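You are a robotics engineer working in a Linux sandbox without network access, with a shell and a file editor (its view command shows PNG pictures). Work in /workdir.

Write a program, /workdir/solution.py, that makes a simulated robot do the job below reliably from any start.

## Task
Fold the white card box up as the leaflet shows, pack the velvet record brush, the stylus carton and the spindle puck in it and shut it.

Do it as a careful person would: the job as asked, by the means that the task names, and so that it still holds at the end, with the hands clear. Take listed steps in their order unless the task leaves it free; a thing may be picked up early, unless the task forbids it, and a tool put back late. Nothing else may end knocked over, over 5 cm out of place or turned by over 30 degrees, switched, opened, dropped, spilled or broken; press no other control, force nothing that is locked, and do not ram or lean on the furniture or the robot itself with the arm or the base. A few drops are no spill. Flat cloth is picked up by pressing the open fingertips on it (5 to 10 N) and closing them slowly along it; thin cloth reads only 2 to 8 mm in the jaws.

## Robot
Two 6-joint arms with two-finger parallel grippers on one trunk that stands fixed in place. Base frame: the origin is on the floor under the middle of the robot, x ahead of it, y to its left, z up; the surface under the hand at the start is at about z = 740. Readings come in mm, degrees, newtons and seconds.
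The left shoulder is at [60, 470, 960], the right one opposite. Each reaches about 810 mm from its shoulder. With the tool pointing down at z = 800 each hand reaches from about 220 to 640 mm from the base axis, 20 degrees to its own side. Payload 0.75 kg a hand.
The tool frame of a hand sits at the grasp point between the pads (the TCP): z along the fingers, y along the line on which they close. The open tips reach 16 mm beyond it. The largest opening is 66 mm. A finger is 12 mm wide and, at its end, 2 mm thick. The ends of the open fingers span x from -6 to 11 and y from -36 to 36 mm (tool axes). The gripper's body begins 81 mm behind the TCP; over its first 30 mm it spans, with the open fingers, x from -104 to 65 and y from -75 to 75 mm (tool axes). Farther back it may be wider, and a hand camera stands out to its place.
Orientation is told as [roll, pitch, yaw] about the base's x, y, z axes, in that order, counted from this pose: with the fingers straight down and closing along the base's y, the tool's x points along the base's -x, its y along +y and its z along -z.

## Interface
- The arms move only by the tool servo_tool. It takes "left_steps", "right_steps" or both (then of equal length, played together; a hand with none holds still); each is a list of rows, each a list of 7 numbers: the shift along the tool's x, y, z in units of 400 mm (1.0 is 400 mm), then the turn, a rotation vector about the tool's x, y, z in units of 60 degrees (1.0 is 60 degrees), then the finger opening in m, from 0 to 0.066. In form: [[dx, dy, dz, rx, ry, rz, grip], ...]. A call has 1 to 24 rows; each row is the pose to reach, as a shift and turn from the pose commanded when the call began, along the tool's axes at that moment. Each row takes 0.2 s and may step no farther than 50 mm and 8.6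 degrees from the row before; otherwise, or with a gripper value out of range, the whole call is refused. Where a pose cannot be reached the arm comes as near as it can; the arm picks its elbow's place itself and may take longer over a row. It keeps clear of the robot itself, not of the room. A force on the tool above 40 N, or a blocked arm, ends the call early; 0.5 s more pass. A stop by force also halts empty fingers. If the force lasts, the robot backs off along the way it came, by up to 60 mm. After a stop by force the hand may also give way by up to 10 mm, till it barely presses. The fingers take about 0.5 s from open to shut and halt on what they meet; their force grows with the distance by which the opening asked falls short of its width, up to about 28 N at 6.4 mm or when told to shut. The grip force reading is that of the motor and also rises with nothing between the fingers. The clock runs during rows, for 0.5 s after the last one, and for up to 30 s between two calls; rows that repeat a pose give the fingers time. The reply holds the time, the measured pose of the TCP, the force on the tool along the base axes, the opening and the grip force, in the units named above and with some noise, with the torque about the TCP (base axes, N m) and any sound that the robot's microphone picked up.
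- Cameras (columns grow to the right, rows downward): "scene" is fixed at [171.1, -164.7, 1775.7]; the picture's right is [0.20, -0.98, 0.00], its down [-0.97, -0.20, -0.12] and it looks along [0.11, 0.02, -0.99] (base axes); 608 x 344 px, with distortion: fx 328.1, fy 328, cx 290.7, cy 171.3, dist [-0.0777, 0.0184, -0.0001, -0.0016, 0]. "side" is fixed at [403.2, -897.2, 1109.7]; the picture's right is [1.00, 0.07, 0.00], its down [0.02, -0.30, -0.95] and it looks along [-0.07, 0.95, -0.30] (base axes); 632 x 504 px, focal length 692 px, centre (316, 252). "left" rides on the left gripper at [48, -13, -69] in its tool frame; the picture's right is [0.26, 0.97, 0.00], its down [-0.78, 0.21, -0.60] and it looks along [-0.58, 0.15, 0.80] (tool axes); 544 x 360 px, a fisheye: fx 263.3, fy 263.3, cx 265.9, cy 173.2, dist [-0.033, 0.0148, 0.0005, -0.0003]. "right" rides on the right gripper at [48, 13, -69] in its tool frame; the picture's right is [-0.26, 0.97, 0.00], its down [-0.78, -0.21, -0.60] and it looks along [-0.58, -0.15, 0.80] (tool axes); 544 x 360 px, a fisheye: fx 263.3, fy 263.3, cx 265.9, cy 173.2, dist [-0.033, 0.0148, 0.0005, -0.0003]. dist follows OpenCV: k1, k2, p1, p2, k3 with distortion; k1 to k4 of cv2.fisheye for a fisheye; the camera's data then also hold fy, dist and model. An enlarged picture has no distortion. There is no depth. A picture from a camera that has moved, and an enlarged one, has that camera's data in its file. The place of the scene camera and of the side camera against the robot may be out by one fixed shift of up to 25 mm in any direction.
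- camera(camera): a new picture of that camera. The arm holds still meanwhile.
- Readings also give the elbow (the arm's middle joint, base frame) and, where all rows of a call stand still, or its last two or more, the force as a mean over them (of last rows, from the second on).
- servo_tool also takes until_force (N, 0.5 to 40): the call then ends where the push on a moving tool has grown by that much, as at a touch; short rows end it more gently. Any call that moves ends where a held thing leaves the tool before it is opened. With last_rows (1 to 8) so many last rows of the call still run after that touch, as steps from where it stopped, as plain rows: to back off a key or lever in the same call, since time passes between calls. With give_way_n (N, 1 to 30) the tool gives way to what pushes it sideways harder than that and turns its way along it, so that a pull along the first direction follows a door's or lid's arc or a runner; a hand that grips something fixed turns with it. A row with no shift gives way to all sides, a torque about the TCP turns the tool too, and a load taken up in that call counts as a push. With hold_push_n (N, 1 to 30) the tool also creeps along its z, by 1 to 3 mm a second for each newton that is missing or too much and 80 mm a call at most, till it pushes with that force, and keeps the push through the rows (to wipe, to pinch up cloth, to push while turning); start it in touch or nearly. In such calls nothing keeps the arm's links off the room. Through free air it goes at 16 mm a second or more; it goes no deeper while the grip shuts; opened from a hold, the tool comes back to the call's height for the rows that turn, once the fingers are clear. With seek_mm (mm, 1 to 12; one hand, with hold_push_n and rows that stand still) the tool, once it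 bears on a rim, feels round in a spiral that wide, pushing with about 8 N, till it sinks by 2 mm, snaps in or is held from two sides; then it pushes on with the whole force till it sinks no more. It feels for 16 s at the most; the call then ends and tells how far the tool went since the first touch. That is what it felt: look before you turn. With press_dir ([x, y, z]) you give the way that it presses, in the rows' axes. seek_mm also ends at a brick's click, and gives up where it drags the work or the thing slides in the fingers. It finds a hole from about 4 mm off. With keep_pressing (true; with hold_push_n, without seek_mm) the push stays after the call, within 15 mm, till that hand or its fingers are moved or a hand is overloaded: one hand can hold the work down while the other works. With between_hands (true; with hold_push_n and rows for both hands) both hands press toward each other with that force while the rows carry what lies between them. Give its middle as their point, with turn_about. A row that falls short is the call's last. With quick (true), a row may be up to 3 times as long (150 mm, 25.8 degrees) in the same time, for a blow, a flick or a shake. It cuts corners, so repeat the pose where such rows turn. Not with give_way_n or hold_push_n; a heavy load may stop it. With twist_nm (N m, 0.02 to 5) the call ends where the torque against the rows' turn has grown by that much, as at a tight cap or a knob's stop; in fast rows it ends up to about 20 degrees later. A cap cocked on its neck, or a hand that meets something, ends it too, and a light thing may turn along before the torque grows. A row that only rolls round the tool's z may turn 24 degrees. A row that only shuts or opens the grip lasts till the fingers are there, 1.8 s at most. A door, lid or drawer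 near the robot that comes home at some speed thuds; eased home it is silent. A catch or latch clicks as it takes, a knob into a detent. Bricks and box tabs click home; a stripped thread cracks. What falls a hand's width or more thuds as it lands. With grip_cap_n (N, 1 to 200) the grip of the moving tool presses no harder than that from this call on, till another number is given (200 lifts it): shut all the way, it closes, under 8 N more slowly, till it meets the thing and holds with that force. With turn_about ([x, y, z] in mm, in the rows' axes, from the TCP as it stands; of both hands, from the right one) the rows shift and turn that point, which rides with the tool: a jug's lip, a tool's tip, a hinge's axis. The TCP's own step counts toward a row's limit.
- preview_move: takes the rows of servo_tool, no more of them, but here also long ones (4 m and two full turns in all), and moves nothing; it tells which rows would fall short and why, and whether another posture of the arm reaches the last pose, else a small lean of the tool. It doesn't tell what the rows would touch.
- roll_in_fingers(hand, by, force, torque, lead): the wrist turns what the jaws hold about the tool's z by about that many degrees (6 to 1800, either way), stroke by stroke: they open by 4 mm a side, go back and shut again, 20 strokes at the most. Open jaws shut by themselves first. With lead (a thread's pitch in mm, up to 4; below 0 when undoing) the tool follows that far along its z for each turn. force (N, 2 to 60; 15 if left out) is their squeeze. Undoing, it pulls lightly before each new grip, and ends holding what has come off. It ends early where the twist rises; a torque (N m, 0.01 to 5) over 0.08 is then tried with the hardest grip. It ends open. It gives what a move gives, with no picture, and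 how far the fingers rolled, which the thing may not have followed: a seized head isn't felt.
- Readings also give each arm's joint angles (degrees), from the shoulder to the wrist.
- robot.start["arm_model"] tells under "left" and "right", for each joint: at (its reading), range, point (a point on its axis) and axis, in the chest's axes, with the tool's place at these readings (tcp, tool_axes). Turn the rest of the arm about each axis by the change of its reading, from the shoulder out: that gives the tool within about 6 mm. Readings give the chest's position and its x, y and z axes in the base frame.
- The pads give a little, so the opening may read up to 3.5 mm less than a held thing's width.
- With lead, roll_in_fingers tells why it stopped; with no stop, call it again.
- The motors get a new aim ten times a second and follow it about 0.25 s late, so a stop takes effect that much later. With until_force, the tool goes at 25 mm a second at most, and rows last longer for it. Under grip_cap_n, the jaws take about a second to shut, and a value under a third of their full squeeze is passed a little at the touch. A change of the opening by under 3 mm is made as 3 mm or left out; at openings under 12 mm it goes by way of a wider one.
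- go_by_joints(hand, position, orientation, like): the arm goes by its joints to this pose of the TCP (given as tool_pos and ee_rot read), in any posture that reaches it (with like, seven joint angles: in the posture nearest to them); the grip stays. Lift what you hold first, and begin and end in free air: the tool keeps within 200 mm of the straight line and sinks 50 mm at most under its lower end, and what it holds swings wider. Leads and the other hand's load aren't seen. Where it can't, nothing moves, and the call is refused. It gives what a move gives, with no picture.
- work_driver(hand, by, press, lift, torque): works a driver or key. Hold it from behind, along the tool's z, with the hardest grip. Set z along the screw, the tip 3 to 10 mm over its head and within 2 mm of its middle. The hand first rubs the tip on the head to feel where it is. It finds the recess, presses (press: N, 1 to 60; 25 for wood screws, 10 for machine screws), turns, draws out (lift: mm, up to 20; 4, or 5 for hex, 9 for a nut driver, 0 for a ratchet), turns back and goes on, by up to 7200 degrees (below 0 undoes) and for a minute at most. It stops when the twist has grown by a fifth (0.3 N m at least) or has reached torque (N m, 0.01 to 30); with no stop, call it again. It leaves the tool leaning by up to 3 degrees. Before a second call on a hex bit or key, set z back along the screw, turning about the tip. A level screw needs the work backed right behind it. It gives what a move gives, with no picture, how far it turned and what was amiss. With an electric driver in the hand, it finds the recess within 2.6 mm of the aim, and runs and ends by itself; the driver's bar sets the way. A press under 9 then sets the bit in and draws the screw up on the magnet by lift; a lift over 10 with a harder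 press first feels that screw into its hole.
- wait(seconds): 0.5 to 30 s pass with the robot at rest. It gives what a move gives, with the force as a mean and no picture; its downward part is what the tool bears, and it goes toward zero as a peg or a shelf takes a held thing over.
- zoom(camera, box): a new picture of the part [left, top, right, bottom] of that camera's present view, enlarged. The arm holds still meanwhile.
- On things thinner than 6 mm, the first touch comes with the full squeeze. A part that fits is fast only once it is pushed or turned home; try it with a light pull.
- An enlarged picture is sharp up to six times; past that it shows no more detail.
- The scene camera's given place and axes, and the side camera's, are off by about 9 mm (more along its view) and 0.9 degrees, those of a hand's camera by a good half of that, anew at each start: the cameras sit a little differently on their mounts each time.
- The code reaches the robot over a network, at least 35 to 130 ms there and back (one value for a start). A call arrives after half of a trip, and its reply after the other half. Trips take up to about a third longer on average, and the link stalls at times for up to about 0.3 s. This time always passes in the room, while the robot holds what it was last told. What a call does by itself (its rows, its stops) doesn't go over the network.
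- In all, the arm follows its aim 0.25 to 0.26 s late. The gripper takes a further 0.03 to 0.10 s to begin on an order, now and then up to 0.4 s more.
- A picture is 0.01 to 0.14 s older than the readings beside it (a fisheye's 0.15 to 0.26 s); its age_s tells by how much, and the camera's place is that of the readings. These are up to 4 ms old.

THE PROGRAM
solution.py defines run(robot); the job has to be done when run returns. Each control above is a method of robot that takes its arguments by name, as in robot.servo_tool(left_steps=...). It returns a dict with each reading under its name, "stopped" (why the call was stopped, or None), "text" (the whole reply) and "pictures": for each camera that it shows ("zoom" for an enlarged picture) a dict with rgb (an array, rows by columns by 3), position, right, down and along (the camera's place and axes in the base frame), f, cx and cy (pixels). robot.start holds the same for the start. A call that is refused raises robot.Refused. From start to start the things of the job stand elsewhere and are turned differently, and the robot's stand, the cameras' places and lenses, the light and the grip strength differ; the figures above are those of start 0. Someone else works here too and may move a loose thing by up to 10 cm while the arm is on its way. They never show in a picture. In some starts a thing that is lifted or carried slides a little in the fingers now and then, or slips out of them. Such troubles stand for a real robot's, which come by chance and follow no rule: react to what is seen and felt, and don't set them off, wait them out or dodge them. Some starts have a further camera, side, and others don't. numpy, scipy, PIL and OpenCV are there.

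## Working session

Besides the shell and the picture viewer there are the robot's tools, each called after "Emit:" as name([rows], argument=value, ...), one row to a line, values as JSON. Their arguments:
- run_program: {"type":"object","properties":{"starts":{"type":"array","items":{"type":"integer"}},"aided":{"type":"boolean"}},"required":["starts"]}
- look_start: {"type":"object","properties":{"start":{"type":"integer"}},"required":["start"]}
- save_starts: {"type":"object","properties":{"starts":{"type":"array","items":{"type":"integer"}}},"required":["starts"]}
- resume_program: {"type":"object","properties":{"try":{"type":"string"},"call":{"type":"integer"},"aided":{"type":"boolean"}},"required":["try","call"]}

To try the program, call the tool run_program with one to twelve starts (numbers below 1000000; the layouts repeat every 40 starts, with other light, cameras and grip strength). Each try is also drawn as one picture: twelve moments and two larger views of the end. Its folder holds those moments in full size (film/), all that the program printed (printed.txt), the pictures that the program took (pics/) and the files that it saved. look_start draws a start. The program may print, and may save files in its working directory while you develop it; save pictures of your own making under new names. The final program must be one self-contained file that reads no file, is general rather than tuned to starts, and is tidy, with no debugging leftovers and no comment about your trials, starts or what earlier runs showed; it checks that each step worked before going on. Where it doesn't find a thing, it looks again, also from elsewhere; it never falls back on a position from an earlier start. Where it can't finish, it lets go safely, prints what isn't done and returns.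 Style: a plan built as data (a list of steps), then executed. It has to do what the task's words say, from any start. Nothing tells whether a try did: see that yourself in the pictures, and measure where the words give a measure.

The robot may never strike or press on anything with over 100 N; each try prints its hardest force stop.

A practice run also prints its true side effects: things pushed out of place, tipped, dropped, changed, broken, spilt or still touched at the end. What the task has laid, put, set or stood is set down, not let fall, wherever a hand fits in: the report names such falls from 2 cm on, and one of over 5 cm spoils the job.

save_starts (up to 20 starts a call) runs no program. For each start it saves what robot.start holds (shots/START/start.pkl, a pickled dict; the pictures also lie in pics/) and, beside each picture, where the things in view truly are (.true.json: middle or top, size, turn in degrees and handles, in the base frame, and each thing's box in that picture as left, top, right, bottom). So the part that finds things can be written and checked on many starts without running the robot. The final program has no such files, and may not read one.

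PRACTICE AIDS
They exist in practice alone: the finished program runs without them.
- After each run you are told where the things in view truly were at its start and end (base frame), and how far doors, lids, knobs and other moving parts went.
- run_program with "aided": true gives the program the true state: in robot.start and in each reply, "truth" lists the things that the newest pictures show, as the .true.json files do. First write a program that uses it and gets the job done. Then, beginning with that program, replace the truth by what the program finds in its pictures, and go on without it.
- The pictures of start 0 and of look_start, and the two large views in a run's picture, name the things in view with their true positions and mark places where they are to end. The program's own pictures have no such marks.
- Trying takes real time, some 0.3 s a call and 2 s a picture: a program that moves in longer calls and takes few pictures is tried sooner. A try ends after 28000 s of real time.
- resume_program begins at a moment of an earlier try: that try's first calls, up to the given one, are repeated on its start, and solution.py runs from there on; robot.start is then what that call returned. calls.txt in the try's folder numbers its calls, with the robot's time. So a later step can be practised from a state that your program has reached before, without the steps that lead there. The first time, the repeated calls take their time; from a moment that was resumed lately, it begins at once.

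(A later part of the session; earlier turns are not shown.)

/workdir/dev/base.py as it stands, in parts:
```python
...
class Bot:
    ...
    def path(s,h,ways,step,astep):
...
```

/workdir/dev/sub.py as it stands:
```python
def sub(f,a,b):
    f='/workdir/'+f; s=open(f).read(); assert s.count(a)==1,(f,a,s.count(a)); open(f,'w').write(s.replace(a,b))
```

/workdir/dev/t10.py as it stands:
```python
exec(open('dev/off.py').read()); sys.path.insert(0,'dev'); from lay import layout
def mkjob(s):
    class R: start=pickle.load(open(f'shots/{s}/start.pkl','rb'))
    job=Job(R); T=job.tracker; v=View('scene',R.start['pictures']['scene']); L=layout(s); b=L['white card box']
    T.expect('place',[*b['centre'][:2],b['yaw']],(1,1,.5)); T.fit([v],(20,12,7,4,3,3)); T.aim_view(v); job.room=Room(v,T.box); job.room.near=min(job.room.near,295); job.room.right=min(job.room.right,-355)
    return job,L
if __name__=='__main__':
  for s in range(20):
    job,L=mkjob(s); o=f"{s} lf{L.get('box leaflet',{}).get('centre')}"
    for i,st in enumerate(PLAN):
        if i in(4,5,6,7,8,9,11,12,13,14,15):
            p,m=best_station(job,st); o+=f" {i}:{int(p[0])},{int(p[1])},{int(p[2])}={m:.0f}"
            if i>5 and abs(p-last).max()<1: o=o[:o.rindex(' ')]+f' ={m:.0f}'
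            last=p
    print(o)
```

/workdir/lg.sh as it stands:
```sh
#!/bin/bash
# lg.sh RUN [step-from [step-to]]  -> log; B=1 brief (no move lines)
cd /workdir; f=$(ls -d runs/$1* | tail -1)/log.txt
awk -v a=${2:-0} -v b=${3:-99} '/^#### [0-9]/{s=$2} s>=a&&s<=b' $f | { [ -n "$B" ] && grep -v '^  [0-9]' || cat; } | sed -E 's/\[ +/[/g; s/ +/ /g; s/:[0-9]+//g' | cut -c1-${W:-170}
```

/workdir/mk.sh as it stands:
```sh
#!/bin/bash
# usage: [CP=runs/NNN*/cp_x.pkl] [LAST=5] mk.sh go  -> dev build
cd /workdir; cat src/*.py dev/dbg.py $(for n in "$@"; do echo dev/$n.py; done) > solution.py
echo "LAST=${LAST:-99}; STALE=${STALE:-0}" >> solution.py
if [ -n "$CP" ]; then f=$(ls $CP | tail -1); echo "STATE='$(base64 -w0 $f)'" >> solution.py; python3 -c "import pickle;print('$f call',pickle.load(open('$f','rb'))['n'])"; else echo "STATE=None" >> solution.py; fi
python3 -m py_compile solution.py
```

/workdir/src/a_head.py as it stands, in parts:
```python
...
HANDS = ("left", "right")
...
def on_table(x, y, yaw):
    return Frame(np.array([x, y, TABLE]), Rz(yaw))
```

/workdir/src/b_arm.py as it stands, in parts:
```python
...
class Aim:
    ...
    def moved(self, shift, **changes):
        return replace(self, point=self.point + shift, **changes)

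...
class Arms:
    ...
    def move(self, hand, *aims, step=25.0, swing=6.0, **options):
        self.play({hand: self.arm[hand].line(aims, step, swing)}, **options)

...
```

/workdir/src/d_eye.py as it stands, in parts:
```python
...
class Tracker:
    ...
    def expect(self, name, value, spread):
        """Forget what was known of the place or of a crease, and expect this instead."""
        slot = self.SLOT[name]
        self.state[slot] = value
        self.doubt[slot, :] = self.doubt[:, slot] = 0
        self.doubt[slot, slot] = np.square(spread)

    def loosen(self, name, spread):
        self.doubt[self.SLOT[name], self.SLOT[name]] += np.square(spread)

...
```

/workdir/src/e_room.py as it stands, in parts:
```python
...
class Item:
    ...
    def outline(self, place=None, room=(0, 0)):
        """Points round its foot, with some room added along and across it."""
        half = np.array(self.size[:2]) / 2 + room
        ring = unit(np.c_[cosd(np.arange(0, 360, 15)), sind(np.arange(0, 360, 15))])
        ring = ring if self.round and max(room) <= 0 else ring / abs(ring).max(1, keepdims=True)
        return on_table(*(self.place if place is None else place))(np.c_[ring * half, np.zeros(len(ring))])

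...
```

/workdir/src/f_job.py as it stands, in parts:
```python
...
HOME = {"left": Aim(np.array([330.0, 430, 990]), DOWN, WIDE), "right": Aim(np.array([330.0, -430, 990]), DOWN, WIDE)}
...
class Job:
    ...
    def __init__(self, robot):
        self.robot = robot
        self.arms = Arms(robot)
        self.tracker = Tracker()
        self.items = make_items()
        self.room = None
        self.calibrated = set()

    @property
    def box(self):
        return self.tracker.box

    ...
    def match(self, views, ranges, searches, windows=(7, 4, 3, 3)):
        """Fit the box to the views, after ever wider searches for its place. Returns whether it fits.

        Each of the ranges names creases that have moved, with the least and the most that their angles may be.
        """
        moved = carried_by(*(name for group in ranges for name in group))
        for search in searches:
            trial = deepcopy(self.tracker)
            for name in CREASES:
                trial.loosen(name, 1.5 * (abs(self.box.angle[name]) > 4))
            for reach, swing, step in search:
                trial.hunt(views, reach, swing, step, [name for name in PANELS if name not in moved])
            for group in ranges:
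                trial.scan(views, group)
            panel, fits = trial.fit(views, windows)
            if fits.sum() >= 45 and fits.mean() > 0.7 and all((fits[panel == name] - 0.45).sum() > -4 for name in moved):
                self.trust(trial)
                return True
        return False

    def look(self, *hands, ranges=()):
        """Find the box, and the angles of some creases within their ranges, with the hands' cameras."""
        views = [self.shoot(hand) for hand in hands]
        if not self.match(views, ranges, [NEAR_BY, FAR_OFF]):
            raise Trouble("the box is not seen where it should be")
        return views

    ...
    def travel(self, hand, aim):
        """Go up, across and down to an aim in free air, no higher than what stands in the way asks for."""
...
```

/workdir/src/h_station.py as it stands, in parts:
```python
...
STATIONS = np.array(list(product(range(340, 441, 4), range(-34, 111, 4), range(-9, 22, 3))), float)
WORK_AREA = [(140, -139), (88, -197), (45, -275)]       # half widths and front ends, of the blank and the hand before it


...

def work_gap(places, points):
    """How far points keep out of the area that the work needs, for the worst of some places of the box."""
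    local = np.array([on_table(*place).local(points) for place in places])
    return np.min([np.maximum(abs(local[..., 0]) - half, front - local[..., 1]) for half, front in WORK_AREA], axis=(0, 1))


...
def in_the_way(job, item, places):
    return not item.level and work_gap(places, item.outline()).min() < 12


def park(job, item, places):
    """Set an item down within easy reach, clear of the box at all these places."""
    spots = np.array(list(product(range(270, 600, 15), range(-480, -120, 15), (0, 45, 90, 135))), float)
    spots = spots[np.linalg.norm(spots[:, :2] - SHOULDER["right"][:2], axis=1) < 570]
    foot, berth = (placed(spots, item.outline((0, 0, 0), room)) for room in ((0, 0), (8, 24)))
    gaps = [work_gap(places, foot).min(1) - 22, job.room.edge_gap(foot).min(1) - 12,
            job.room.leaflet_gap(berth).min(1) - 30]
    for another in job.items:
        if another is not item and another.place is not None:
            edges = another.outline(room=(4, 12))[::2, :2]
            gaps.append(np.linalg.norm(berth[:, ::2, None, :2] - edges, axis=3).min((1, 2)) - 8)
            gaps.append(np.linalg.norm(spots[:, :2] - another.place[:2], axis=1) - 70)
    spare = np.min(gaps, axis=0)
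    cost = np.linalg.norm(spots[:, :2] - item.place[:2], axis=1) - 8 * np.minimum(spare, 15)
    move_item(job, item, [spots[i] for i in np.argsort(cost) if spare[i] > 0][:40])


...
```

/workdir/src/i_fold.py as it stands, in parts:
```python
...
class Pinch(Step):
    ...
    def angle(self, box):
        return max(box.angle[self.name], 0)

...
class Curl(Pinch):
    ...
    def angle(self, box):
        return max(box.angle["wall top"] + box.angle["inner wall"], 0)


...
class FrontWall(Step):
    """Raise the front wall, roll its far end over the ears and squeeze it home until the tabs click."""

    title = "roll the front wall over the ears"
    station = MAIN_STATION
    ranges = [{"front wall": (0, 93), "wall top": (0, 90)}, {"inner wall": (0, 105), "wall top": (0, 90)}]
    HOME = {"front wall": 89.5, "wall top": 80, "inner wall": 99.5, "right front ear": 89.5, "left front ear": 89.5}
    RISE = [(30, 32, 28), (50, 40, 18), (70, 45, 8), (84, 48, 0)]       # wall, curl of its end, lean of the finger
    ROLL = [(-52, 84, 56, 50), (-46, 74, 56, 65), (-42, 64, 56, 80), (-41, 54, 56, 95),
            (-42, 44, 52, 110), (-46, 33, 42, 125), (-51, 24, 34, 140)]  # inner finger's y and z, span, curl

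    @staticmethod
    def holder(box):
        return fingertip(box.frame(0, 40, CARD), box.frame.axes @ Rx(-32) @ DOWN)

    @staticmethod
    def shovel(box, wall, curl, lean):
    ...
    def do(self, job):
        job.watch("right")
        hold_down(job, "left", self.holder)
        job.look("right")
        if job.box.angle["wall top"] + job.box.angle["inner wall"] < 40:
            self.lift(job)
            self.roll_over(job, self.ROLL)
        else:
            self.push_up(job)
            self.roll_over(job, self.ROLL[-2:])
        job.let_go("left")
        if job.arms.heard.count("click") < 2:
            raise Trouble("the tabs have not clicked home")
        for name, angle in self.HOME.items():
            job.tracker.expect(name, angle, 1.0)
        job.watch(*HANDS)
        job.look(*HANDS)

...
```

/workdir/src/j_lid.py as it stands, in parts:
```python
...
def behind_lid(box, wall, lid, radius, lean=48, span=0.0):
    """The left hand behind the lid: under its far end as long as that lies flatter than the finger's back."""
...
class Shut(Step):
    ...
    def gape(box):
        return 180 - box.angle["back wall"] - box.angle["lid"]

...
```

```bash
cd /workdir && cat src/j_*.py; cat dev/sub.py
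```

```text
# ---------------------------------------------------------------- the back wall and the lid

LID_RANGES = [{"back wall": (0, 96)}, {"lid": (0, 100)}]


def hook(box):
    """The right hand hooked over the front wall's top, where it keeps the box from sliding or tipping."""
    return Aim(box.frame(0, -76, WALL_TOP), box.frame.axes @ Rx(48) @ DOWN, 14, 1)


def unhook(job):
    axes = job.box.frame.axes
    job.let_go("right", shifts=(axes @ [0, -10, 8], axes @ [0, -55, 20]))


def lid_point(box, wall, lid, radius, x=0.0):
    """Where a finger's end lies on the lid's outside, at some radius from its crease."""
    return box.folded({"back wall": wall, "lid": lid}).panel("lid")(radius, -x, -CARD / 2) + 1.2 * box.frame.axes[:, 1]


def behind_lid(box, wall, lid, radius, lean=48, span=0.0):
    """The left hand behind the lid: under its far end as long as that lies flatter than the finger's back."""
    face, length = 115 - lean, PANELS["lid"].length
    point = lid_point(box, wall, lid, radius)
    if wall + lid < face:
        point = lid_point(box, wall, lid, length) - (length - radius) * box.frame.axes @ [0, cosd(face), sind(face)]
    return Aim(np.maximum(point, [-np.inf, -np.inf, TABLE + 4]), box.frame.axes @ Rx(-lean) @ DOWN, span, -1)


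class BackWall(Step):
    """Bend the back wall and the lid up from behind. Let go, they sink half way back and leave the box open."""

    title = "fold the back wall and the lid up"
    station = MAIN_STATION
    ranges = LID_RANGES
    RISE = [(6, 24, 129), (13, 30, 130), (22, 36, 131), (34, 42, 132), (40, 46, 132), (38, 48, 80), (38, 48, 25)]
    PUSH = [(50, 44, 25), (62, 42, 25), (76, 42, 25), (91, 44, 25)]     # back wall, lid, radius of the finger

    def poses(self, box):
        aims = [behind_lid(box, 0, 0, 154).moved(25 * Y), behind_lid(box, *self.PUSH[-1])]
        return [("left", aim) for aim in aims] + [("right", hook(box))] + Shut().poses(box)

    def done(self, job):
        return job.box.angle["back wall"] > 30

    def do(self, job):
        arms = job.arms
        job.watch("left")
        hold_down(job, "right", hook, 12, flat=False)
        job.look("left")
        if job.box.angle["back wall"] + job.box.angle["lid"] < 9:
            self.lift_end(job)
            job.watch("left")
            job.look("left", ranges=[{"back wall": (0, 9), "lid": (0, 27)}])
        box = job.box
        back = box.frame.axes[:, 1]
        under = behind_lid(box, box.angle["back wall"], box.angle["lid"], 127)
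        job.travel("left", under.moved(30 * back))
        rise = [stage for stage in self.RISE if stage[0] > box.angle["back wall"]]
        arms.move("left", under, *(behind_lid(box, *stage) for stage in rise), step=10)
        arms.move("left", *(behind_lid(box, *stage) for stage in self.PUSH), step=8, rest=10)
        arms.move("left", *(behind_lid(box, wall, lid, 25) for wall, lid in ((75, 35), (60, 30), (47, 25))), step=10)
        arms.move("left", arms["left"].aim.moved(110 * back + 10 * Z))
        unhook(job)
        job.watch(*HANDS)
        job.look(*HANDS, ranges=self.ranges)

    @staticmethod
    def lift_end(job):
        arms, box = job.arms, job.box
        back, under = box.frame.axes[:, 1], behind_lid(box, 0, 0, 154)
        job.travel("left", under.moved(24 * back))
        arms.settle("left")
        arms.move("left", under.moved(14 * back), under.moved(2 * back), step=4)
        arms.move("left", *(behind_lid(box, 0, lid, 154) for lid in (5, 10, 20, 30, 42)), behind_lid(box, 6, 48, 154), step=8)
        arms.move("left", *(behind_lid(box, 0, lid, 154) for lid in (42, 30, 20)),
                  behind_lid(box, 0, 20, 154).moved(25 * back), step=10)


@dataclass
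class Pack(Step):
    index: int
    station = MAIN_STATION

    @property
    def title(self):
        return f"pack the {make_items()[self.index].name}"

    def poses(self, box):
        return Shut().poses(box)

    def done(self, job):
        item = job.items[self.index]
        return item.place is not None and (abs(job.box.frame.local(item.outline())[:, :2]) < [82, 76]).all()

    def do(self, job):
        item = job.items[self.index]
        job.watch(*HANDS)
        job.look(*HANDS)
        box = job.box
        shifts = sorted(product(range(-12, 13, 6), repeat=2), key=np.linalg.norm)
        targets = [(*box.frame(*np.add(item.berth[:2], shift), 0)[:2], box.place[2] + item.berth[2]) for shift in shifts]
        move_item(job, item, targets, CARD)


class Shut(Step):
    """The left hand brings the lid over, the right one bends the flap in behind the front wall."""

    title = "shut the lid"
    station = MAIN_STATION
    ranges = LID_RANGES
    TUCK = [(22, 70, 2), (22, 85, 3), (22, 100, 3.5), (21, 112, 4), (17, 110, 4), (13.5, 106, 4)]   # gape, flap, push

    @staticmethod
    def on_flap(box, gape, flap, push=0.0):
        point = box.folded({"back wall": 90, "lid": 90 - gape, "flap": flap}).panel("flap")(30, 0, -CARD / 2)
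        axes = box.frame.axes
        return Aim(point - 1.2 * axes[:, 1], axes @ Rx(35) @ DOWN, finger=1,
                   push=push * axes @ [0, sind(flap - gape), -cosd(flap - gape)])

    @staticmethod
    def flush(box):
        """One finger on the front wall's top, the other on the lid."""
        return Aim(box.frame(0, -78, WALL_TOP), box.frame.axes @ DOWN, 20, -1)

    @staticmethod
    def gape(box):
        return 180 - box.angle["back wall"] - box.angle["lid"]

    def poses(self, box):
        left = [behind_lid(box, wall, lid, 48, 42, 60) for wall, lid in ((41, 28), (90, 63))]
        right = [hook(box), self.on_flap(box, 22, 55), self.flush(box), Aim(box.frame(0, 0, 70), DOWN, 30)]
        return [("left", aim) for aim in left] + [("right", aim) for aim in right]

    def done(self, job):
        return abs(self.gape(job.box)) < 4 and job.box.angle["back wall"] > 82

    def do(self, job):
        job.watch(*HANDS)
        job.look(*HANDS)
        if self.gape(job.box) > 14:
            self.bring_over(job)
            self.tuck(job)
            job.watch(*HANDS)
            job.look(*HANDS, ranges=self.ranges)
        if 1.5 < self.gape(job.box) <= 14:
            job.press("right", self.flush(job.box), 10, flat=False)
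            job.let_go("right")
            job.watch("right")
            job.look(*HANDS, ranges=[{"back wall": (80, 95), "lid": (70, 100)}])

    @staticmethod
    def bring_over(job):
        arms = job.arms
        hold_down(job, "right", hook, 12, flat=False)
        job.look("left")
        box = job.box

        def behind(wall, lid):
            return replace(behind_lid(box, wall, lid, 48, 42, 60), point=lid_point(box, wall, lid, 48))

        touch = behind(box.angle["back wall"], box.angle["lid"])
        job.travel("left", touch.moved(box.frame.axes @ [0, 110, 10]))
        arms.move("left", touch, step=12)
        stages = [(wall, max(lid, box.angle["lid"] + 5)) for wall, lid in ((60, 28), (75, 32), (89, 40), (90, 48), (90, 55))]
        arms.move("left", *(behind(*stage) for stage in stages), step=6)
        unhook(job)
        arms.move("left", behind(90, 63), step=4)
        job.tracker.expect("back wall", 89, 3)
        job.tracker.expect("lid", 63, 5)
        job.watch("right")
        job.look("right", ranges=[{"lid": (45, 80)}, {"flap": (35, 75)}])

    def tuck(self, job):
        arms, box = job.arms, job.box
        tip = arms["left"].now(arms["left"].aim).point
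        radius, x = box.panel("lid").local(tip)[0] + 1, box.frame.local(tip)[0]
        y, z = box.frame.local(lid_point(box, 90, 69, radius))[1:]
        span = np.hypot(83.3 - y, z - 42)

        def on_lid(gape, ahead=0.0, down=2.0, play=0.0):
            """One finger on the lid, the other behind the back wall."""
            point = lid_point(box, 90, 90 - gape, radius, x)
            lean = np.degrees(np.arccos(min((83.3 + play - box.frame.local(point)[1]) / span, 1)))
            return Aim(point, box.frame.axes @ Rx(-lean) @ DOWN, span, -1, push=box.frame.axes @ [0, -ahead, -down])

        arms.move("left", on_lid(21), step=3, swing=2)
        job.look("right", ranges=[{"lid": (55, 82)}])
        box = job.box
        back = box.frame.axes[:, 1]
        touch = self.on_flap(box, self.gape(box), box.angle["flap"])
        job.travel("right", touch.moved(-25 * back + 5 * Z))
        arms.settle("right")
        arms.move("right", touch, step=5)
        for gape, flap, push in self.TUCK:
            arms.move_both({"left": [on_lid(gape, push, 2 + 0.6 * push)], "right": [self.on_flap(box, gape, flap, push)]}, 4, rest=2)
        off = self.on_flap(box, *self.TUCK[-1][:2]).moved(-14 * back + 2 * Z)
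        arms.move_both({"left": [on_lid(12, 1, 5)], "right": [off]}, 4, rest=2)
        arms.move("right", off.moved(-30 * back + 30 * Z))
        for gape, down in ((8, 6), (4, 8), (1, 8)):
            arms.move("left", on_lid(gape, 1, down, 1.5), step=4, swing=2)
        arms.move("left", arms["left"].aim.moved(6 * Z + 2 * back, push=np.zeros(3)), step=2)
        arms.move("left", arms["left"].aim.moved(60 * Z + 30 * back), step=10)
def sub(f,a,b):
    f='/workdir/'+f; s=open(f).read(); assert s.count(a)==1,(f,a,s.count(a)); open(f,'w').write(s.replace(a,b))
```

```bash
cd /workdir && W=200 ./lg.sh 061_start8 15 15; echo ......; W=200 ./lg.sh 061_start8 19 19
```

```text
#### 15 fold the back wall and the lid up call 549 t=1278.5
 550 travel<watch l [-4.5 309.6 245.5] e [-0.4 -0.3 0.5] F [2 0 -6] o66.0/0.1 
 551 travel<hover r [0.2 -81. 119.1] e [0.2 -0.3 -0.9] F [2 1 4] o66.0/0.1 
* 553 look<approach r+l ok 373/423 at [406.4 -3.2 -0.7] d[3.4 0.8 0.3] WT=69(+11~3.9) IW=103(-4~6.3)
 554 travel<press r [-1. -75.6 62.7] e [-1. 0.4 0.4] F [-1 -1 4] o14.5/0.1 
 555 press<hold_down r [-1.2 -74.8 55.7] e [-1.2 1.2 -0.6] F [3 3 10] o15.8/3.8 
* 556 look<do l ok 247/290 at [406.2 -3.5 -0.7] d[3.2 0.5 0.3] WT=67(+13~3.7) IW=103(-4~6.5)
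 558 travel<lift_end l [0.2 315.6 3.4] e [0.2 1.6 -0.6] F [-6 1 5] o0.0/18.2 box=(405,-11,741,-1,0) IW=96.9 WT=82.3 FL=41.8
 559 lift_end<do l [-0.7 292.7 3.6] e [-0.7 0.8 -0.4] F [-5 2 3] o0.0/18.9 FL=55.7
 560 lift_end<do l [-0.1 229.4 130.9] e [-0.1 2.2 0.2] F [1 3 -5] o0.0/18.5 LID=27.8
 561 lift_end<do l [0. 306.2 53.8] e [0. 0.1 1.2] F [3 -1 0] o0.0/18.4 LID=8.3
 563 travel<watch l [-3.7 310.5 245.9] e [0.2 0.5 0.9] F [2 1 -6] o66.0/0.2 BW=3.6
* 564 look<do l ok 247/287 at [408.3 -9.9 -1.3] d[3.3 1.1 0.7] WT=65(+17~3.6) IW=104(-7~6.5) BW=3(+0~1.6) LID=9(-1~2.1)
 566 travel<do l [-0.7 306.4 10.9] e [-0.7 0.3 0. ] F [-7 0 5] o0.0/18.7 
 568 do l [0.7 128.3 59.9] e [0.7 0.5 0.9] F [-6 5 6] o0.0/18.6 IW=95.9 WT=83.3 LID=34.6 BW=45.3
 569 do l [1.6 69.5 72.4] e [1.6 4.3 -0.8] F [-8 12 5] o0.0/18.6 LID=37.5 BW=90.6
 570 do l [0.3 127.8 64.6] e [0.3 -0.3 1.1] F [1 -1 4] o0.0/18.4 LID=19.4 BW=57.0
 571 do l [0.1 237.9 73. ] e [0.1 -0.2 -0.6] F [7 -2 -6] o0.0/18.8 LID=15.8
!! stopped stopped in row 5 (right hand): the held thing left the tool; the commanded pose is now the measured one
 573 let_go<unhook r [-0.8 -123.1 77. ] e [1.7 0. 1.3] F [7 5 -6] o13.9/0.1 box=(404,-6,741,-2,0) LID=14.1 BW=33.8
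 574 travel<watch l [-6. 310.1 246.6] e [0.8 0.1 1.6] F [1 0 -6] o66.0/0.0 box=(402,-6,741,0,0)
 575 travel<watch r [5.8 -269.4 151.4] e [-0.1 0.5 1.4] F [1 0 -5] o66.0/0.0 
* 577 look<do l+r FAIL 294/355 at [408.3 -9.9 -1.3] d[6.3 -3.9 -1.3] WT=65(+18~3.6) IW=104(-8~6.5) BW=3(+30~1.6) LID=9(+6~2.1)
While trying to fold the back wall and the lid up: the box is not seen where it should be
 579 travel<watch l [-7.2 310.5 244.7] e [-0.4 0.6 -0.3] F [-9 5 -3] o66.0/0.1 BW=39.9
 581 travel<watch r [6.7 -269.9 149.7] e [0.8 0.1 -0.3] F [-7 -5 1] o66.0/0.0 
* 583 look<look_again l+r ok 351/399 at [404.7 -6.3 0.6] d[2.7 -0.3 0.6] WT=64(+19~3.5) IW=106(-10~6.5) BW=51(-11~0.6) LID=-0(+15~0.7)
......
#### 19 shut the lid call 637 t=1469.5
 638 travel<watch l [2.6 309.2 245.1] e [0.5 -0.8 0.1] F [-9 5 -3] o66.0/0.0 
 640 travel<watch r [-1.6 -269.8 149.6] e [0.2 0.2 -0.4] F [9 6 -1] o66.0/0.1 
* 642 look<do l+r ok 320/379 at [404.8 -7.3 0.5] d[2.8 -1.3 0.5] FW=92(-2~1.4) WT=57(+26~3.4) IW=116(-20~6.8) BW=51(-11~0.4) LID=-0(+15~0.4) FL=61(-5~1.5)
 643 travel<hover r [0. -81.2 119.4] e [0. -0.5 -0.6] F [2 -1 3] o66.0/0.0 
* 645 look<approach r+l ok 229/313 at [405.6 -6.1 0.6] d[3.6 -0.1 0.6] WT=58(+25~3.5) IW=117(-21~6.8) BW=51(-11~0.3) LID=-0(+15~0.4) FL=61(-6~1.3)
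 646 travel<press r [-0.2 -75.5 62.7] e [-0.2 0.5 0.4] F [1 0 2] o13.9/0.0 
 647 press<hold_down r [-1.1 -75.5 56.3] e [-1.1 0.5 -0. ] F [-2 -1 14] o15.8/3.9 LFE=90.4
* 648 look<bring_over l ok 174/212 at [404.8 -6.5 0.7] d[2.8 -0.5 0.7] WT=58(+26~3.4) IW=119(-23~6.8) BW=51(-11~0.4) LID=-0(+15~0.4) FL=61(-5~1.5)
 649 travel<bring_over l [1.5 257.8 88.7] e [1.5 0.1 -0.2] F [2 1 4] o60.1/0.0 
 650 bring_over<do l [3.4 148.2 83.4] e [3.4 0.5 4.5] F [-5 6 9] o59.7/0.2 FL=63.7 LID=35.9 BW=34.7
 651 bring_over<do l [1. 46.7 82.5] e [1. 2.3 -0.8] F [-6 9 5] o59.7/0.0 FW=90.5 FL=55.6 LID=52.9 BW=90.6
 652 let_go<unhook r [0.6 -130.3 76.2] e [1. -0.2 -0.1] F [8 5 -6] o13.9/0.1 box=(402,-9,741,0,0) brush=(397,0,753,0,0) carton=(369,-42,752,-91,0) puck=(428,-44,751,-72,0) FW=89.5 LID=51.3
 653 bring_over<do l [1.4 40.6 79.9] e [1.4 -0.1 2.3] F [-5 7 6] o60.1/0.5 LID=57.0
 654 travel<watch r [-2.7 -270.6 150.2] e [0.5 -0.6 0.2] F [0 -1 -6] o65.7/0.0 box=(402,-11,741,0,0) brush=(398,-2,753,0,0) carton=(369,-44,752,-91,0)
* 655 look<bring_over r ok 124/159 at [405.7 -10.7 0.5] d[3.7 0.3 0.5] WT=58(+26~3.7) IW=119(-23~7.0) LID=59(-2~2.1) FL=58(-2~1.3)
 656 tuck<do l [1.2 40.1 71.8] e [0.3 0.7 -1. ] F [-7 8 6] o54.1/0.1 puck=(428,-47,751,-73,0) LID=68.1
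* 657 look<tuck r ok 93/99 at [406.9 -12.3 0. ] d[3.9 -0.3 0. ] WT=58(+26~4.0) IW=119(-23~7.2) LID=69(-1~1.4) LW=92(-4~1.5) FL=58(-2~1.9)
 658 travel<tuck r [-0.5 -113.6 97.1] e [-0.5 -0.2 -1.2] F [1 0 3] o0.0/19.4 box=(403,-13,741,0,0)
 659 tuck<do r [-0. -88.6 92.8] e [-0. -0.2 -0.6] F [-8 -6 2] o0.0/19.5 
 660 tuck<do l [-1.2 39.2 70.9] e [-2. -0.5 -2.6] F [-6 8 4] o53.8/0.2 brush=(398,-4,753,0,0) carton=(369,-46,752,-91,0) FL=64.6 LID=69.2
 660 tuck<do r [-0.3 -84.5 89.1] e [-0.3 -0.7 -1.9] F [-7 -7 2] o0.0/19.2 
 661 tuck<do l [-1.1 38.9 71. ] e [-1.9 -0.8 -2.5] F [-5 7 5] o53.8/0.0 FL=82.3
 661 tuck<do r [-0.3 -77.4 84.9] e [-0.3 0.1 -1.3] F [-6 -8 3] o0.0/19.6 
 662 tuck<do l [-1.3 38.4 71.1] e [-2.2 -1.3 -2.4] F [-5 8 5] o54.5/0.8 FL=100.0 LID=71.1 BW=89.3
 662 tuck<do r [0.5 -68.7 83.6] e [0.5 1.5 0.4] F [-9 -9 3] o0.0/19.7 
 663 tuck<do l [-1.2 39.3 70.3] e [-2.1 -0.1 -2.5] F [-8 11 5] o54.1/0.7 FL=113.2 LID=73.4 BW=88.1
 663 tuck<do r [0.7 -63.1 80.2] e [0.7 1.5 0.5] F [-9 -11 3] o0.0/19.8 
 664 tuck<do l [-1.4 38. 67.9] e [-2.2 -0.2 -1.8] F [-6 9 3] o54.1/1.0 FL=107.3 LID=77.9
 664 tuck<do r [-0.3 -66.7 69.6] e [-0.3 0.3 0.1] F [2 -3 4] o0.0/19.9 
 665 tuck<do l [-1.2 37.2 65.1] e [-2.1 -0.1 -1.8] F [-7 10 4] o54.5/0.5 FL=102.7 LID=81.2
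 665 tuck<do r [0. -69.2 60.7] e [0. 0.6 0.2] F [3 -1 4] o0.0/20.0 
 666 tuck<do l [-1.2 37.5 63.7] e [-2. 0.4 -2. ] F [-7 6 5] o54.5/0.4 FL=92.5 LID=83.5 RBE=89.9 BW=86.9 LBE=89.5
 666 tuck<do r [-0.5 -84.5 61.5] e [-0.5 -0.7 -1. ] F [9 7 -6] o0.0/19.8 
 667 tuck<do r [-0.9 -114.7 91. ] e [-0.9 -1. -1.4] F [8 6 -4] o0.0/19.4 
 668 tuck<do l [-1.1 36.8 60. ] e [-2. 0.4 -2.5] F [-8 8 5] o54.5/0.9 FL=90.9 LID=87.5
 669 tuck<do l [-1.2 36.4 55.4] e [-2. 0.5 -3.9] F [-5 7 5] o54.5/1.0 FL=87.1 LID=92.6
 670 tuck<do l [-1.2 36.2 53.6] e [-2.1 0.5 -3.3] F [-8 7 7] o54.5/0.4 FL=85.1 LID=94.7
 671 tuck<do l [1.5 37.3 63.2] e [0.7 -0.4 0.4] F [0 -1 -5] o54.1/0.0 
 672 tuck<do l [1.6 67. 123.2] e [0.8 -0.7 0.4] F [8 -8 -3] o54.1/0.1 
 673 travel<watch l [0.7 310.6 245. ] e [0.5 0.6 -0. ] F [9 -6 0] o66.0/0.1 LS=89.7
 674 travel<watch r [0.4 -270.4 150.1] e [0.6 -0.4 0.1] F [0 1 -7] o66.0/0.0 
* 676 look<do l+r ok 442/451 at [405.4 -12.5 0.2] d[3.4 0.5 0.2] RS=93(-3~0.5) LS=93(-3~0.5) RBE=94(-5~3.3) LBE=92(-2~4.0) WT=58(+25~3.6) IW=120(-24~7.1) BW=88(-1~1.1) LID=93(+2~1.3) LW=92(-4~2.2) FL=
 677 travel<go_home l [-73.4 443.9 249.9] e [0.3 1.1 -0.1] F [8 -2 2] o66.0/0.0 
 678 travel<go_home r [-77. -418.5 250.6] e [0.1 -1.3 0.6] F [8 3 2] o66.0/0.0 
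#### ALL DONE {'box': (402, -13, 741, 0, 0), 'brush': (397, -3, 753, 0, 0), 'carton': (369, -45, 752, -91, 0), 'puck': (428, -47, 751, -73, 0), 'IW': 95.7, 'WT': 83.4, 'FW': 89.5, 'LFE': 89.6, 'RFE': 
```

```bash
cd /workdir && python3 - <<'EOF'
import sys; sys.path.insert(0,'dev')
from sub import sub
# 1 locked creases
sub('src/f_job.py',"""        self.calibrated = set()

    @property""","""        self.calibrated = set()
        self.locked = set()             # creases that the front wall holds fast

    @property""")
sub('src/f_job.py',"trial.loosen(name, 1.5 * (abs(self.box.angle[name]) > 4))","trial.loosen(name, 1.5 * (abs(self.box.angle[name]) > 4 and name not in self.locked))")
sub('src/i_fold.py','''    HOME = {"front wall": 89.5, "wall top": 80, "inner wall": 99.5, "right front ear": 89.5, "left front ear": 89.5}
''','''    HOME = {"front wall": 89.5, "wall top": 80, "inner wall": 99.5,
            **dict.fromkeys(("right side", "left side", "right front ear", "left front ear"), 89.5)}
''')
sub('src/i_fold.py','''            job.tracker.expect(name, angle, 1.0)
        job.watch''','''            job.tracker.expect(name, angle, 0.2)
        job.locked.update(self.HOME)
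        job.watch''')
# 2 joint scan
sub('src/j_lid.py','LID_RANGES = [{"back wall": (0, 96)}, {"lid": (0, 100)}]','LID_RANGES = [{"back wall": (0, 93), "lid": (0, 99)}]\nLID_OPEN, LID_DOWN = [{"back wall": (24, 60), "lid": (0, 39)}], [{"back wall": (78, 93), "lid": (66, 99)}]')
sub('src/j_lid.py','''        job.look(*HANDS, ranges=self.ranges)

    @staticmethod
    def lift_end''','''        job.look(*HANDS, ranges=LID_OPEN)

    @staticmethod
    def lift_end''')
sub('src/j_lid.py','return job.box.angle["back wall"] > 30','return job.box.angle["back wall"] > 28')
# 3
sub('src/j_lid.py','behind_lid(box, 0, 0, 154).moved(25 * Y)','behind_lid(box, 0, 0, 154).moved(45 * Y)')
sub('src/j_lid.py','job.travel("left", under.moved(24 * back))','job.travel("left", under.moved(45 * back))')
sub('src/j_lid.py','arms.move("left", under.moved(14 * back), under.moved(2 * back), step=4)','arms.move("left", under.moved(2 * back), step=6)')
# 4
sub('src/j_lid.py','for gape, down in ((8, 6), (4, 8), (1, 8)):','for gape, down in ((8, 6), (6, 6)):')
sub('src/j_lid.py','''            job.look(*HANDS, ranges=self.ranges)
        if 1.5 < self.gape(job.box) <= 14:''','''            job.look(*HANDS, ranges=LID_DOWN)
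        if 0.5 < self.gape(job.box) <= 14:''')
sub('src/j_lid.py','ranges=[{"back wall": (80, 95), "lid": (70, 100)}])','ranges=LID_DOWN)')
# 5
sub('src/h_station.py','''WORK_AREA = [(140, -139), (88, -197), (45, -275)]       # half widths and front ends, of the blank and the hand before it
''','''FLAT_AREA = [(140, -139), (88, -197), (45, -275)]       # half widths and front ends, of the blank and the hand before it
WALLED_AREA = [(90, -100)]
''')
sub('src/h_station.py','''def work_gap(places, points):
    """How far points keep out of the area that the work needs, for the worst of some places of the box."""
    local = np.array([on_table(*place).local(points) for place in places])
    return np.min([np.maximum(abs(local[..., 0]) - half, front - local[..., 1]) for half, front in WORK_AREA], axis=(0, 1))''',
'''def work_gap(job, places, points):
    """How far points keep out of the area that the work needs, for the worst of some places of the box."""
    local = np.array([on_table(*place).local(points) for place in places])
    area = WALLED_AREA if job.locked else FLAT_AREA
    return np.min([np.maximum(abs(local[..., 0]) - half, front - local[..., 1]) for half, front in area], axis=(0, 1))''')
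sub('src/h_station.py','work_gap(places, item.outline())','work_gap(job, places, item.outline())')
sub('src/h_station.py','work_gap(places, foot)','work_gap(job, places, foot)')
EOF
./mk.sh go; python3 dev/t10.py 2>&1 | tail -25
```

```text
0 lfNone 4:424,66,21=13 5:424,82,15=11 6:400,-30,0=14 =13 8:380,-34,-6=12 9:400,-30,0=13 11:380,-34,-6=12 12:368,-34,-9=10 13:372,-34,-9=10 14:400,2,3=22 15:396,2,3=13
1 lfNone 4:420,94,9=13 5:424,94,12=13 6:408,-6,0=30 =21 8:400,2,-3=25 =21 =38 =39 =15 14:400,2,3=36 15:396,2,3=13
2 lfNone 4:420,94,9=13 5:424,94,12=13 6:408,-6,0=26 =21 8:400,2,-3=14 =14 =14 =14 =14 14:400,2,3=14 15:400,-2,3=14
3 lfNone 4:420,94,9=13 5:424,94,12=13 6:408,-6,0=26 =21 8:400,2,-3=14 =14 =14 =14 =14 14:400,2,3=14 15:400,-2,3=14
4 lfNone 4:420,94,9=13 5:424,94,12=13 6:408,-6,0=30 =21 8:400,2,-3=25 =21 =38 =39 =15 14:400,2,3=36 15:396,2,3=13
5 lfNone 4:420,94,9=13 5:424,94,12=13 6:408,-6,0=30 =21 8:400,2,-3=25 =21 =38 =39 =15 14:400,2,3=36 15:396,2,3=13
6 lf[660.0, 256.0, 873.0] 4:420,94,9=13 5:424,94,12=13 6:408,-14,0=21 =21 =19 =21 =21 12:404,-6,0=12 13:400,2,-3=13 14:400,2,3=14 15:400,-2,3=14
7 lfNone 4:420,94,9=13 5:424,94,12=13 6:408,-6,0=30 =21 8:400,2,-3=25 =21 =38 =39 =15 14:400,2,3=36 15:396,2,3=13
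8 lfNone 4:376,70,9=12 5:400,62,3=-4 6:392,2,6=13 =13 =13 9:384,-14,-3=5 11:392,2,6=13 =13 13:388,-14,-3=1 14:392,2,6=13 =13
9 lfNone 4:416,74,12=11 5:420,94,9=11 6:400,2,0=19 =13 8:392,-26,-3=17 =13 =19 12:368,-26,-9=12 13:408,-6,0=12 14:400,2,3=32 15:396,2,3=13
10 lfNone 4:420,94,9=13 5:424,94,12=12 6:408,-6,0=30 =21 8:400,2,-3=25 =21 =34 =20 =15 14:400,2,3=36 15:396,2,3=13
11 lfNone 4:420,94,9=13 5:424,94,12=13 6:408,-6,0=26 =21 8:400,2,-3=14 =14 =14 =14 =14 14:400,2,3=14 15:400,-2,3=14
12 lfNone 4:404,94,0=8 5:412,98,3=8 6:404,-2,0=19 =17 =19 =17 =19 =10 13:400,2,-3=15 14:400,2,3=27 15:396,2,3=13
13 lfNone 4:396,70,6=12 5:408,94,0=6 6:400,2,0=16 =13 =16 =13 =16 =7 13:396,2,-3=11 14:400,2,3=16 15:396,2,3=13
14 lfNone 4:420,94,9=13 5:424,94,12=13 6:408,-6,0=30 =21 8:400,2,-3=25 =21 =27 =27 =15 14:400,2,3=27 15:396,2,3=13
15 lfNone 4:420,94,9=13 5:424,94,12=13 6:408,-6,0=26 =21 8:400,2,-3=14 =14 =14 =14 =14 14:400,2,3=14 15:400,-2,3=14
16 lfNone 4:404,106,-3=9 5:404,110,-6=8 6:404,-2,0=13 =13 8:400,2,-3=13 =13 =13 =13 =13 14:400,2,3=14 15:400,-2,3=14
17 lfNone 4:424,70,18=15 5:428,78,18=13 6:400,-10,0=14 =13 =14 =13 =14 12:400,-34,0=11 13:420,-30,3=12 14:400,2,3=22 15:396,2,3=13
18 lf[651.0, 180.0, 873.0] 4:388,70,3=13 5:404,86,0=4 6:400,2,0=11 =11 =11 =11 =11 12:396,2,0=9 13:396,2,-3=11 14:400,2,3=15 15:396,2,3=13
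19 lfNone 4:420,94,9=13 5:424,94,12=13 6:408,-6,0=30 =21 8:400,2,-3=25 =21 =31 =21 =15 14:400,2,3=36 15:396,2,3=13
```

Emit:
run_program(starts=[1,3,6], aided=true)

```text
start 1: the program ran to its end; ended at 1597 s after 677 calls; force stops 0; side effects: none; picture: runs/062_start1/film.png
truly, at the start (base frame, mm): white card box middle [450.0, 249.0, 741.0], turned 34.0 degrees; velvet record brush middle [427.0, -64.0, 750.0], turned -132.0 degrees; white card box inside top [449.0, 251.0, 743.0], turned 34.0 degrees; stylus carton middle [568.0, -51.0, 749.0], turned -41.0 degrees; spindle puck middle [405.0, -223.0, 748.0], turned -91.0 degrees; white card box left side middle [356.0, 187.0, 741.0], turned to -0.0 degrees (shut 90.0, open 0.0); white card box left back ear middle [297.0, 276.0, 741.0], turned to 0.0 degrees (shut 90.0, open 0.0); white card box left front ear middle [416.0, 97.0, 741.0], turned to -0.0 degrees (shut 90.0, open 0.0); white card box back wall middle [390.0, 339.0, 741.0], turned to -0.0 degrees (shut 90.0, open 0.0); white card box front wall middle [510.0, 159.0, 741.0], turned to -0.0 degrees (shut 90.0, open 0.0); white card box wall top middle [527.0, 134.0, 741.0], turned to -0.0 degrees (shut 90.0, open 0.0); white card box left lid wing middle [246.0, 371.0, 741.0], turned to 0.0 degrees (shut 90.0, open 0.0); white card box inner wall middle [543.0, 110.0, 741.0], turned to -0.0 degrees (shut 90.0, open 0.0); white card box lid middle [333.0, 425.0, 741.0], turned to 0.0 degrees (shut 90.0, open 0.0); white card box right side middle [545.0, 312.0, 741.0], turned to -0.0 degrees (shut 90.0, open 0.0); white card box right back ear middle [485.0, 401.0, 741.0], turned to 0.0 degrees (shut 90.0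, open 0.0)
truly, at the end (base frame, mm): white card box middle [414.0, -35.0, 741.0], turned -6.0 degrees; velvet record brush middle [410.0, -18.0, 753.0], turned -6.0 degrees; white card box inside top [414.0, -33.0, 743.0], turned -6.0 degrees; stylus carton middle [381.0, -65.0, 752.0], turned 83.0 degrees; spindle puck middle [441.0, -71.0, 751.0], turned -30.0 degrees; patching spool middle [396.0, -690.0, 767.0], turned -90.0 degrees; white card box wall top middle [405.0, -113.0, 795.0], turned to 86.5 degrees (shut 90.0, open 0.0); notions tin middle [526.0, -670.0, 757.0], turned -90.0 degrees; white card box front wall middle [404.0, -116.0, 768.0], turned to 89.5 degrees (shut 90.0, open 0.0); white card box left front ear middle [348.0, -107.0, 768.0], turned to 89.6 degrees (shut 90.0, open 0.0); white card box inner wall middle [405.0, -110.0, 769.0], turned to 93.9 degrees (shut 90.0, open 0.0); white card box lid flap middle [406.0, -105.0, 773.0], turned to 86.2 degrees (shut 90.0, open 0.0); white card box right front ear middle [462.0, -119.0, 768.0], turned to 89.6 degrees (shut 90.0, open 0.0); white card box left back ear middle [365.0, 49.0, 768.0], turned to 89.5 degrees (shut 90.0, open 0.0)
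truly, parts that move: white card box left side turns from 90 (shut) to 0 (open) degrees: -0 at the start, -0 to 148.3 on the way, 89.3 at the end; white card box left back ear turns from 90 (shut) to 0 (open) degrees: 0 at the start, -34 to 168.7 on the way, 89.5 at the end; white card box left front ear turns from 90 (shut) to 0 (open) degrees: -0 at the start, -34.1 to 158.7 on the way, 89.6 at the end; white card box back wall turns from 90 (shut) to 0 (open) degrees: -0 at the start, -1.9 to 87.5 on the way, 87.5 at the end; white card box front wall turns from 90 (shut) to 0 (open) degrees: -0 at the start, -0.1 to 90.5 on the way, 89.5 at the end; white card box wall top turns from 90 (shut) to 0 (open) degrees: -0 at the start, -0.1 to 97.1 on the way, 86.5 at the end; white card box left lid wing turns from 90 (shut) to 0 (open) degrees: 0 at the start, 0 to 158.1 on the way, 87.9 at the end; white card box inner wall turns from 90 (shut) to 0 (open) degrees: -0 at the start, -0 to 110.5 on the way, 93.9 at the end

start 3: the program ran to its end; ended at 528 s after 167 calls; force stops 0; side effects: none; picture: runs/062_start3/film.png
truly, at the start (base frame, mm): white card box middle [373.0, 128.0, 741.0], turned -5.0 degrees; velvet record brush middle [611.0, -111.0, 750.0], turned 70.0 degrees; white card box inside top [373.0, 130.0, 743.0], turned -5.0 degrees; stylus carton middle [514.0, -223.0, 749.0], turned 130.0 degrees; spindle puck middle [343.0, -191.0, 748.0], turned -122.0 degrees; white card box left side middle [260.0, 138.0, 741.0], turned to -0.0 degrees (shut 90.0, open 0.0); white card box front wall middle [363.0, 20.0, 741.0], turned to -0.0 degrees (shut 90.0, open 0.0); white card box left front ear middle [251.0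, 31.0, 741.0], turned to -0.0 degrees (shut 90.0, open 0.0); white card box wall top middle [361.0, -9.0, 741.0], turned to -0.0 degrees (shut 90.0, open 0.0); white card box inner wall middle [358.0, -39.0, 741.0], turned to -0.0 degrees (shut 90.0, open 0.0); white card box back wall middle [382.0, 236.0, 741.0], turned to -0.0 degrees (shut 90.0, open 0.0); white card box right side middle [486.0, 118.0, 741.0], turned to -0.0 degrees (shut 90.0, open 0.0); white card box left back ear middle [269.0, 245.0, 741.0], turned to 0.0 degrees (shut 90.0, open 0.0); white card box right front ear middle [476.0, 11.0, 741.0], turned to -0.0 degrees (shut 90.0, open 0.0); white card box right back ear middle [495.0, 226.0, 741.0], turned to 0.0 degrees (shut 90.0, open 0.0); white card box lid middle [391.0, 339.0, 741.0], turned to 0.0 degrees (shut 90.0, open 0.0)
truly, at the end (base frame, mm): white card box middle [373.0, 128.0, 741.0], turned -5.0 degrees; velvet record brush middle [611.0, -111.0, 750.0], turned 70.0 degrees; white card box inside top [373.0, 130.0, 743.0], turned -5.0 degrees; stylus carton middle [512.0, -264.0, 749.0], turned 90.0 degrees; spindle puck middle [310.0, -276.0, 748.0], turned -124.0 degrees; white card box lid flap middle [399.0, 437.0, 741.0], turned to 0.0 degrees (shut 90.0, open 0.0); white card box left lid wing middle [289.0, 351.0, 741.0], turned to 0.0 degrees (shut 90.0, open 0.0); white card box lid middle [391.0, 339.0, 741.0], turned to 0.0 degrees (shut 90.0, open 0.0); white card box right lid wing middle [493.0, 333.0, 741.0], turned to 0.0 degrees (shut 90.0, open 0.0); white card box left back ear middle [269.0, 245.0, 741.0], turned to 0.0 degrees (shut 90.0, open 0.0); white card box back wall middle [382.0, 236.0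, 741.0], turned to -0.0 degrees (shut 90.0, open 0.0); white card box right back ear middle [495.0, 226.0, 741.0], turned to 0.0 degrees (shut 90.0, open 0.0); white card box left side middle [260.0, 138.0, 741.0], turned to -0.0 degrees (shut 90.0, open 0.0); patching spool middle [396.0, -790.0, 767.0], turned -90.0 degrees; white card box right side middle [486.0, 118.0, 741.0], turned to -0.0 degrees (shut 90.0, open 0.0)
truly, parts that move: white card box left side turns from 90 (shut) to 0 (open) degrees: -0 at the start, -0 to -0 on the way, -0 at the end; white card box front wall turns from 90 (shut) to 0 (open) degrees: -0 at the start, -0 to -0 on the way, -0 at the end; white card box left front ear turns from 90 (shut) to 0 (open) degrees: -0 at the start, -0 to -0 on the way, -0 at the end; white card box wall top turns from 90 (shut) to 0 (open) degrees: -0 at the start, -0 to -0 on the way, -0 at the end; white card box inner wall turns from 90 (shut) to 0 (open) degrees: -0 at the start, -0 to -0 on the way, -0 at the end; white card box back wall turns from 90 (shut) to 0 (open) degrees: -0 at the start, -0 to -0 on the way, -0 at the end; white card box right side turns from 90 (shut) to 0 (open) degrees: -0 at the start, -0 to -0 on the way, -0 at the end; white card box left back ear turns from 90 (shut) to 0 (open) degrees: 0 at the start, 0 to 0 on the way, 0 at the end

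start 6: the program ran to its end; ended at 1433 s after 618 calls; force stops 0; side effects: none; picture: runs/062_start6/film.png
truly, at the start (base frame, mm): white card box middle [373.0, 138.0, 741.0], turned 21.0 degrees; velvet record brush middle [451.0, -194.0, 750.0], turned 78.0 degrees; white card box inside top [372.0, 140.0, 743.0], turned 21.0 degrees; stylus carton middle [275.0, -112.0, 749.0], turned 50.0 degrees; spindle puck middle [217.0, 30.0, 748.0], turned 154.0 degrees; white card box back wall middle [334.0, 239.0, 741.0], turned to -0.0 degrees (shut 90.0, open 0.0); white card box right side middle [479.0, 179.0, 741.0], turned to -0.0 degrees (shut 90.0, open 0.0); white card box right back ear middle [440.0, 279.0, 741.0], turned to 0.0 degrees (shut 90.0, open 0.0); white card box left side middle [268.0, 97.0, 741.0], turned to -0.0 degrees (shut 90.0, open 0.0); white card box front wall middle [412.0, 37.0, 741.0], turned to -0.0 degrees (shut 90.0, open 0.0); white card box left back ear middle [229.0, 197.0, 741.0], turned to 0.0 degrees (shut 90.0, open 0.0); white card box lid middle [297.0, 335.0, 741.0], turned to 0.0 degrees (shut 90.0, open 0.0); white card box right front ear middle [517.0, 79.0, 741.0], turned to -0.0 degrees (shut 90.0, open 0.0); white card box wall top middle [423.0, 9.0, 741.0], turned to -0.0 degrees (shut 90.0, open 0.0); white card box right lid wing middle [391.0, 375.0, 741.0], turned to 0.0 degrees (shut 90.0, open 0.0); box leaflet middle [660.0, 256.0, 873.0], turned -77.0 degrees
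truly, at the end (base frame, mm): white card box middle [421.0, -42.0, 741.0], turned -1.0 degrees; velvet record brush middle [420.0, -19.0, 753.0], turned -1.0 degrees; white card box inside top [421.0, -41.0, 743.0], turned -1.0 degrees; stylus carton middle [389.0, -73.0, 752.0], turned -91.0 degrees; spindle puck middle [451.0, -75.0, 751.0], turned 63.0 degrees; patching spool middle [296.0, -690.0, 767.0], turned -90.0 degrees; notions tin middle [426.0, -670.0, 757.0], turned -90.0 degrees; white card box wall top middle [419.0, -121.0, 795.0], turned to 84.4 degrees (shut 90.0, open 0.0); box leaflet middle [660.0, 256.0, 873.0], turned -77.0 degrees; white card box left front ear middle [362.0, -119.0, 768.0], turned to 89.6 degrees (shut 90.0, open 0.0); white card box front wall middle [419.0, -124.0, 768.0], turned to 89.5 degrees (shut 90.0, open 0.0); white card box inner wall middle [419.0, -117.0, 769.0], turned to 95.4 degrees (shut 90.0, open 0.0); white card box lid flap middle [419.0, -113.0, 771.0], turned to 86.1 degrees (shut 90.0, open 0.0); white card box right front ear middle [476.0, -122.0, 768.0], turned to 89.6 degrees (shut 90.0, open 0.0)
truly, parts that move: white card box back wall turns from 90 (shut) to 0 (open) degrees: -0 at the start, -0.5 to 90.5 on the way, 87.6 at the end; white card box right side turns from 90 (shut) to 0 (open) degrees: -0 at the start, -0 to 158.5 on the way, 90.1 at the end; white card box right back ear turns from 90 (shut) to 0 (open) degrees: 0 at the start, -70.8 to 169.5 on the way, 89.5 at the end; white card box left side turns from 90 (shut) to 0 (open) degrees: -0 at the start, -0 to 155.1 on the way, 90.1 at the end; white card box front wall turns from 90 (shut) to 0 (open) degrees: -0 at the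 start, -0.1 to 90.5 on the way, 89.5 at the end; white card box left back ear turns from 90 (shut) to 0 (open) degrees: 0 at the start, -62.2 to 166.7 on the way, 89.5 at the end; white card box lid turns from 90 (shut) to 0 (open) degrees: 0 at the start, -0.2 to 93 on the way, 93 at the end; white card box right front ear turns from 90 (shut) to 0 (open) degrees: -0 at the start, -70.8 to 161.3 on the way, 89.6 at the end
```

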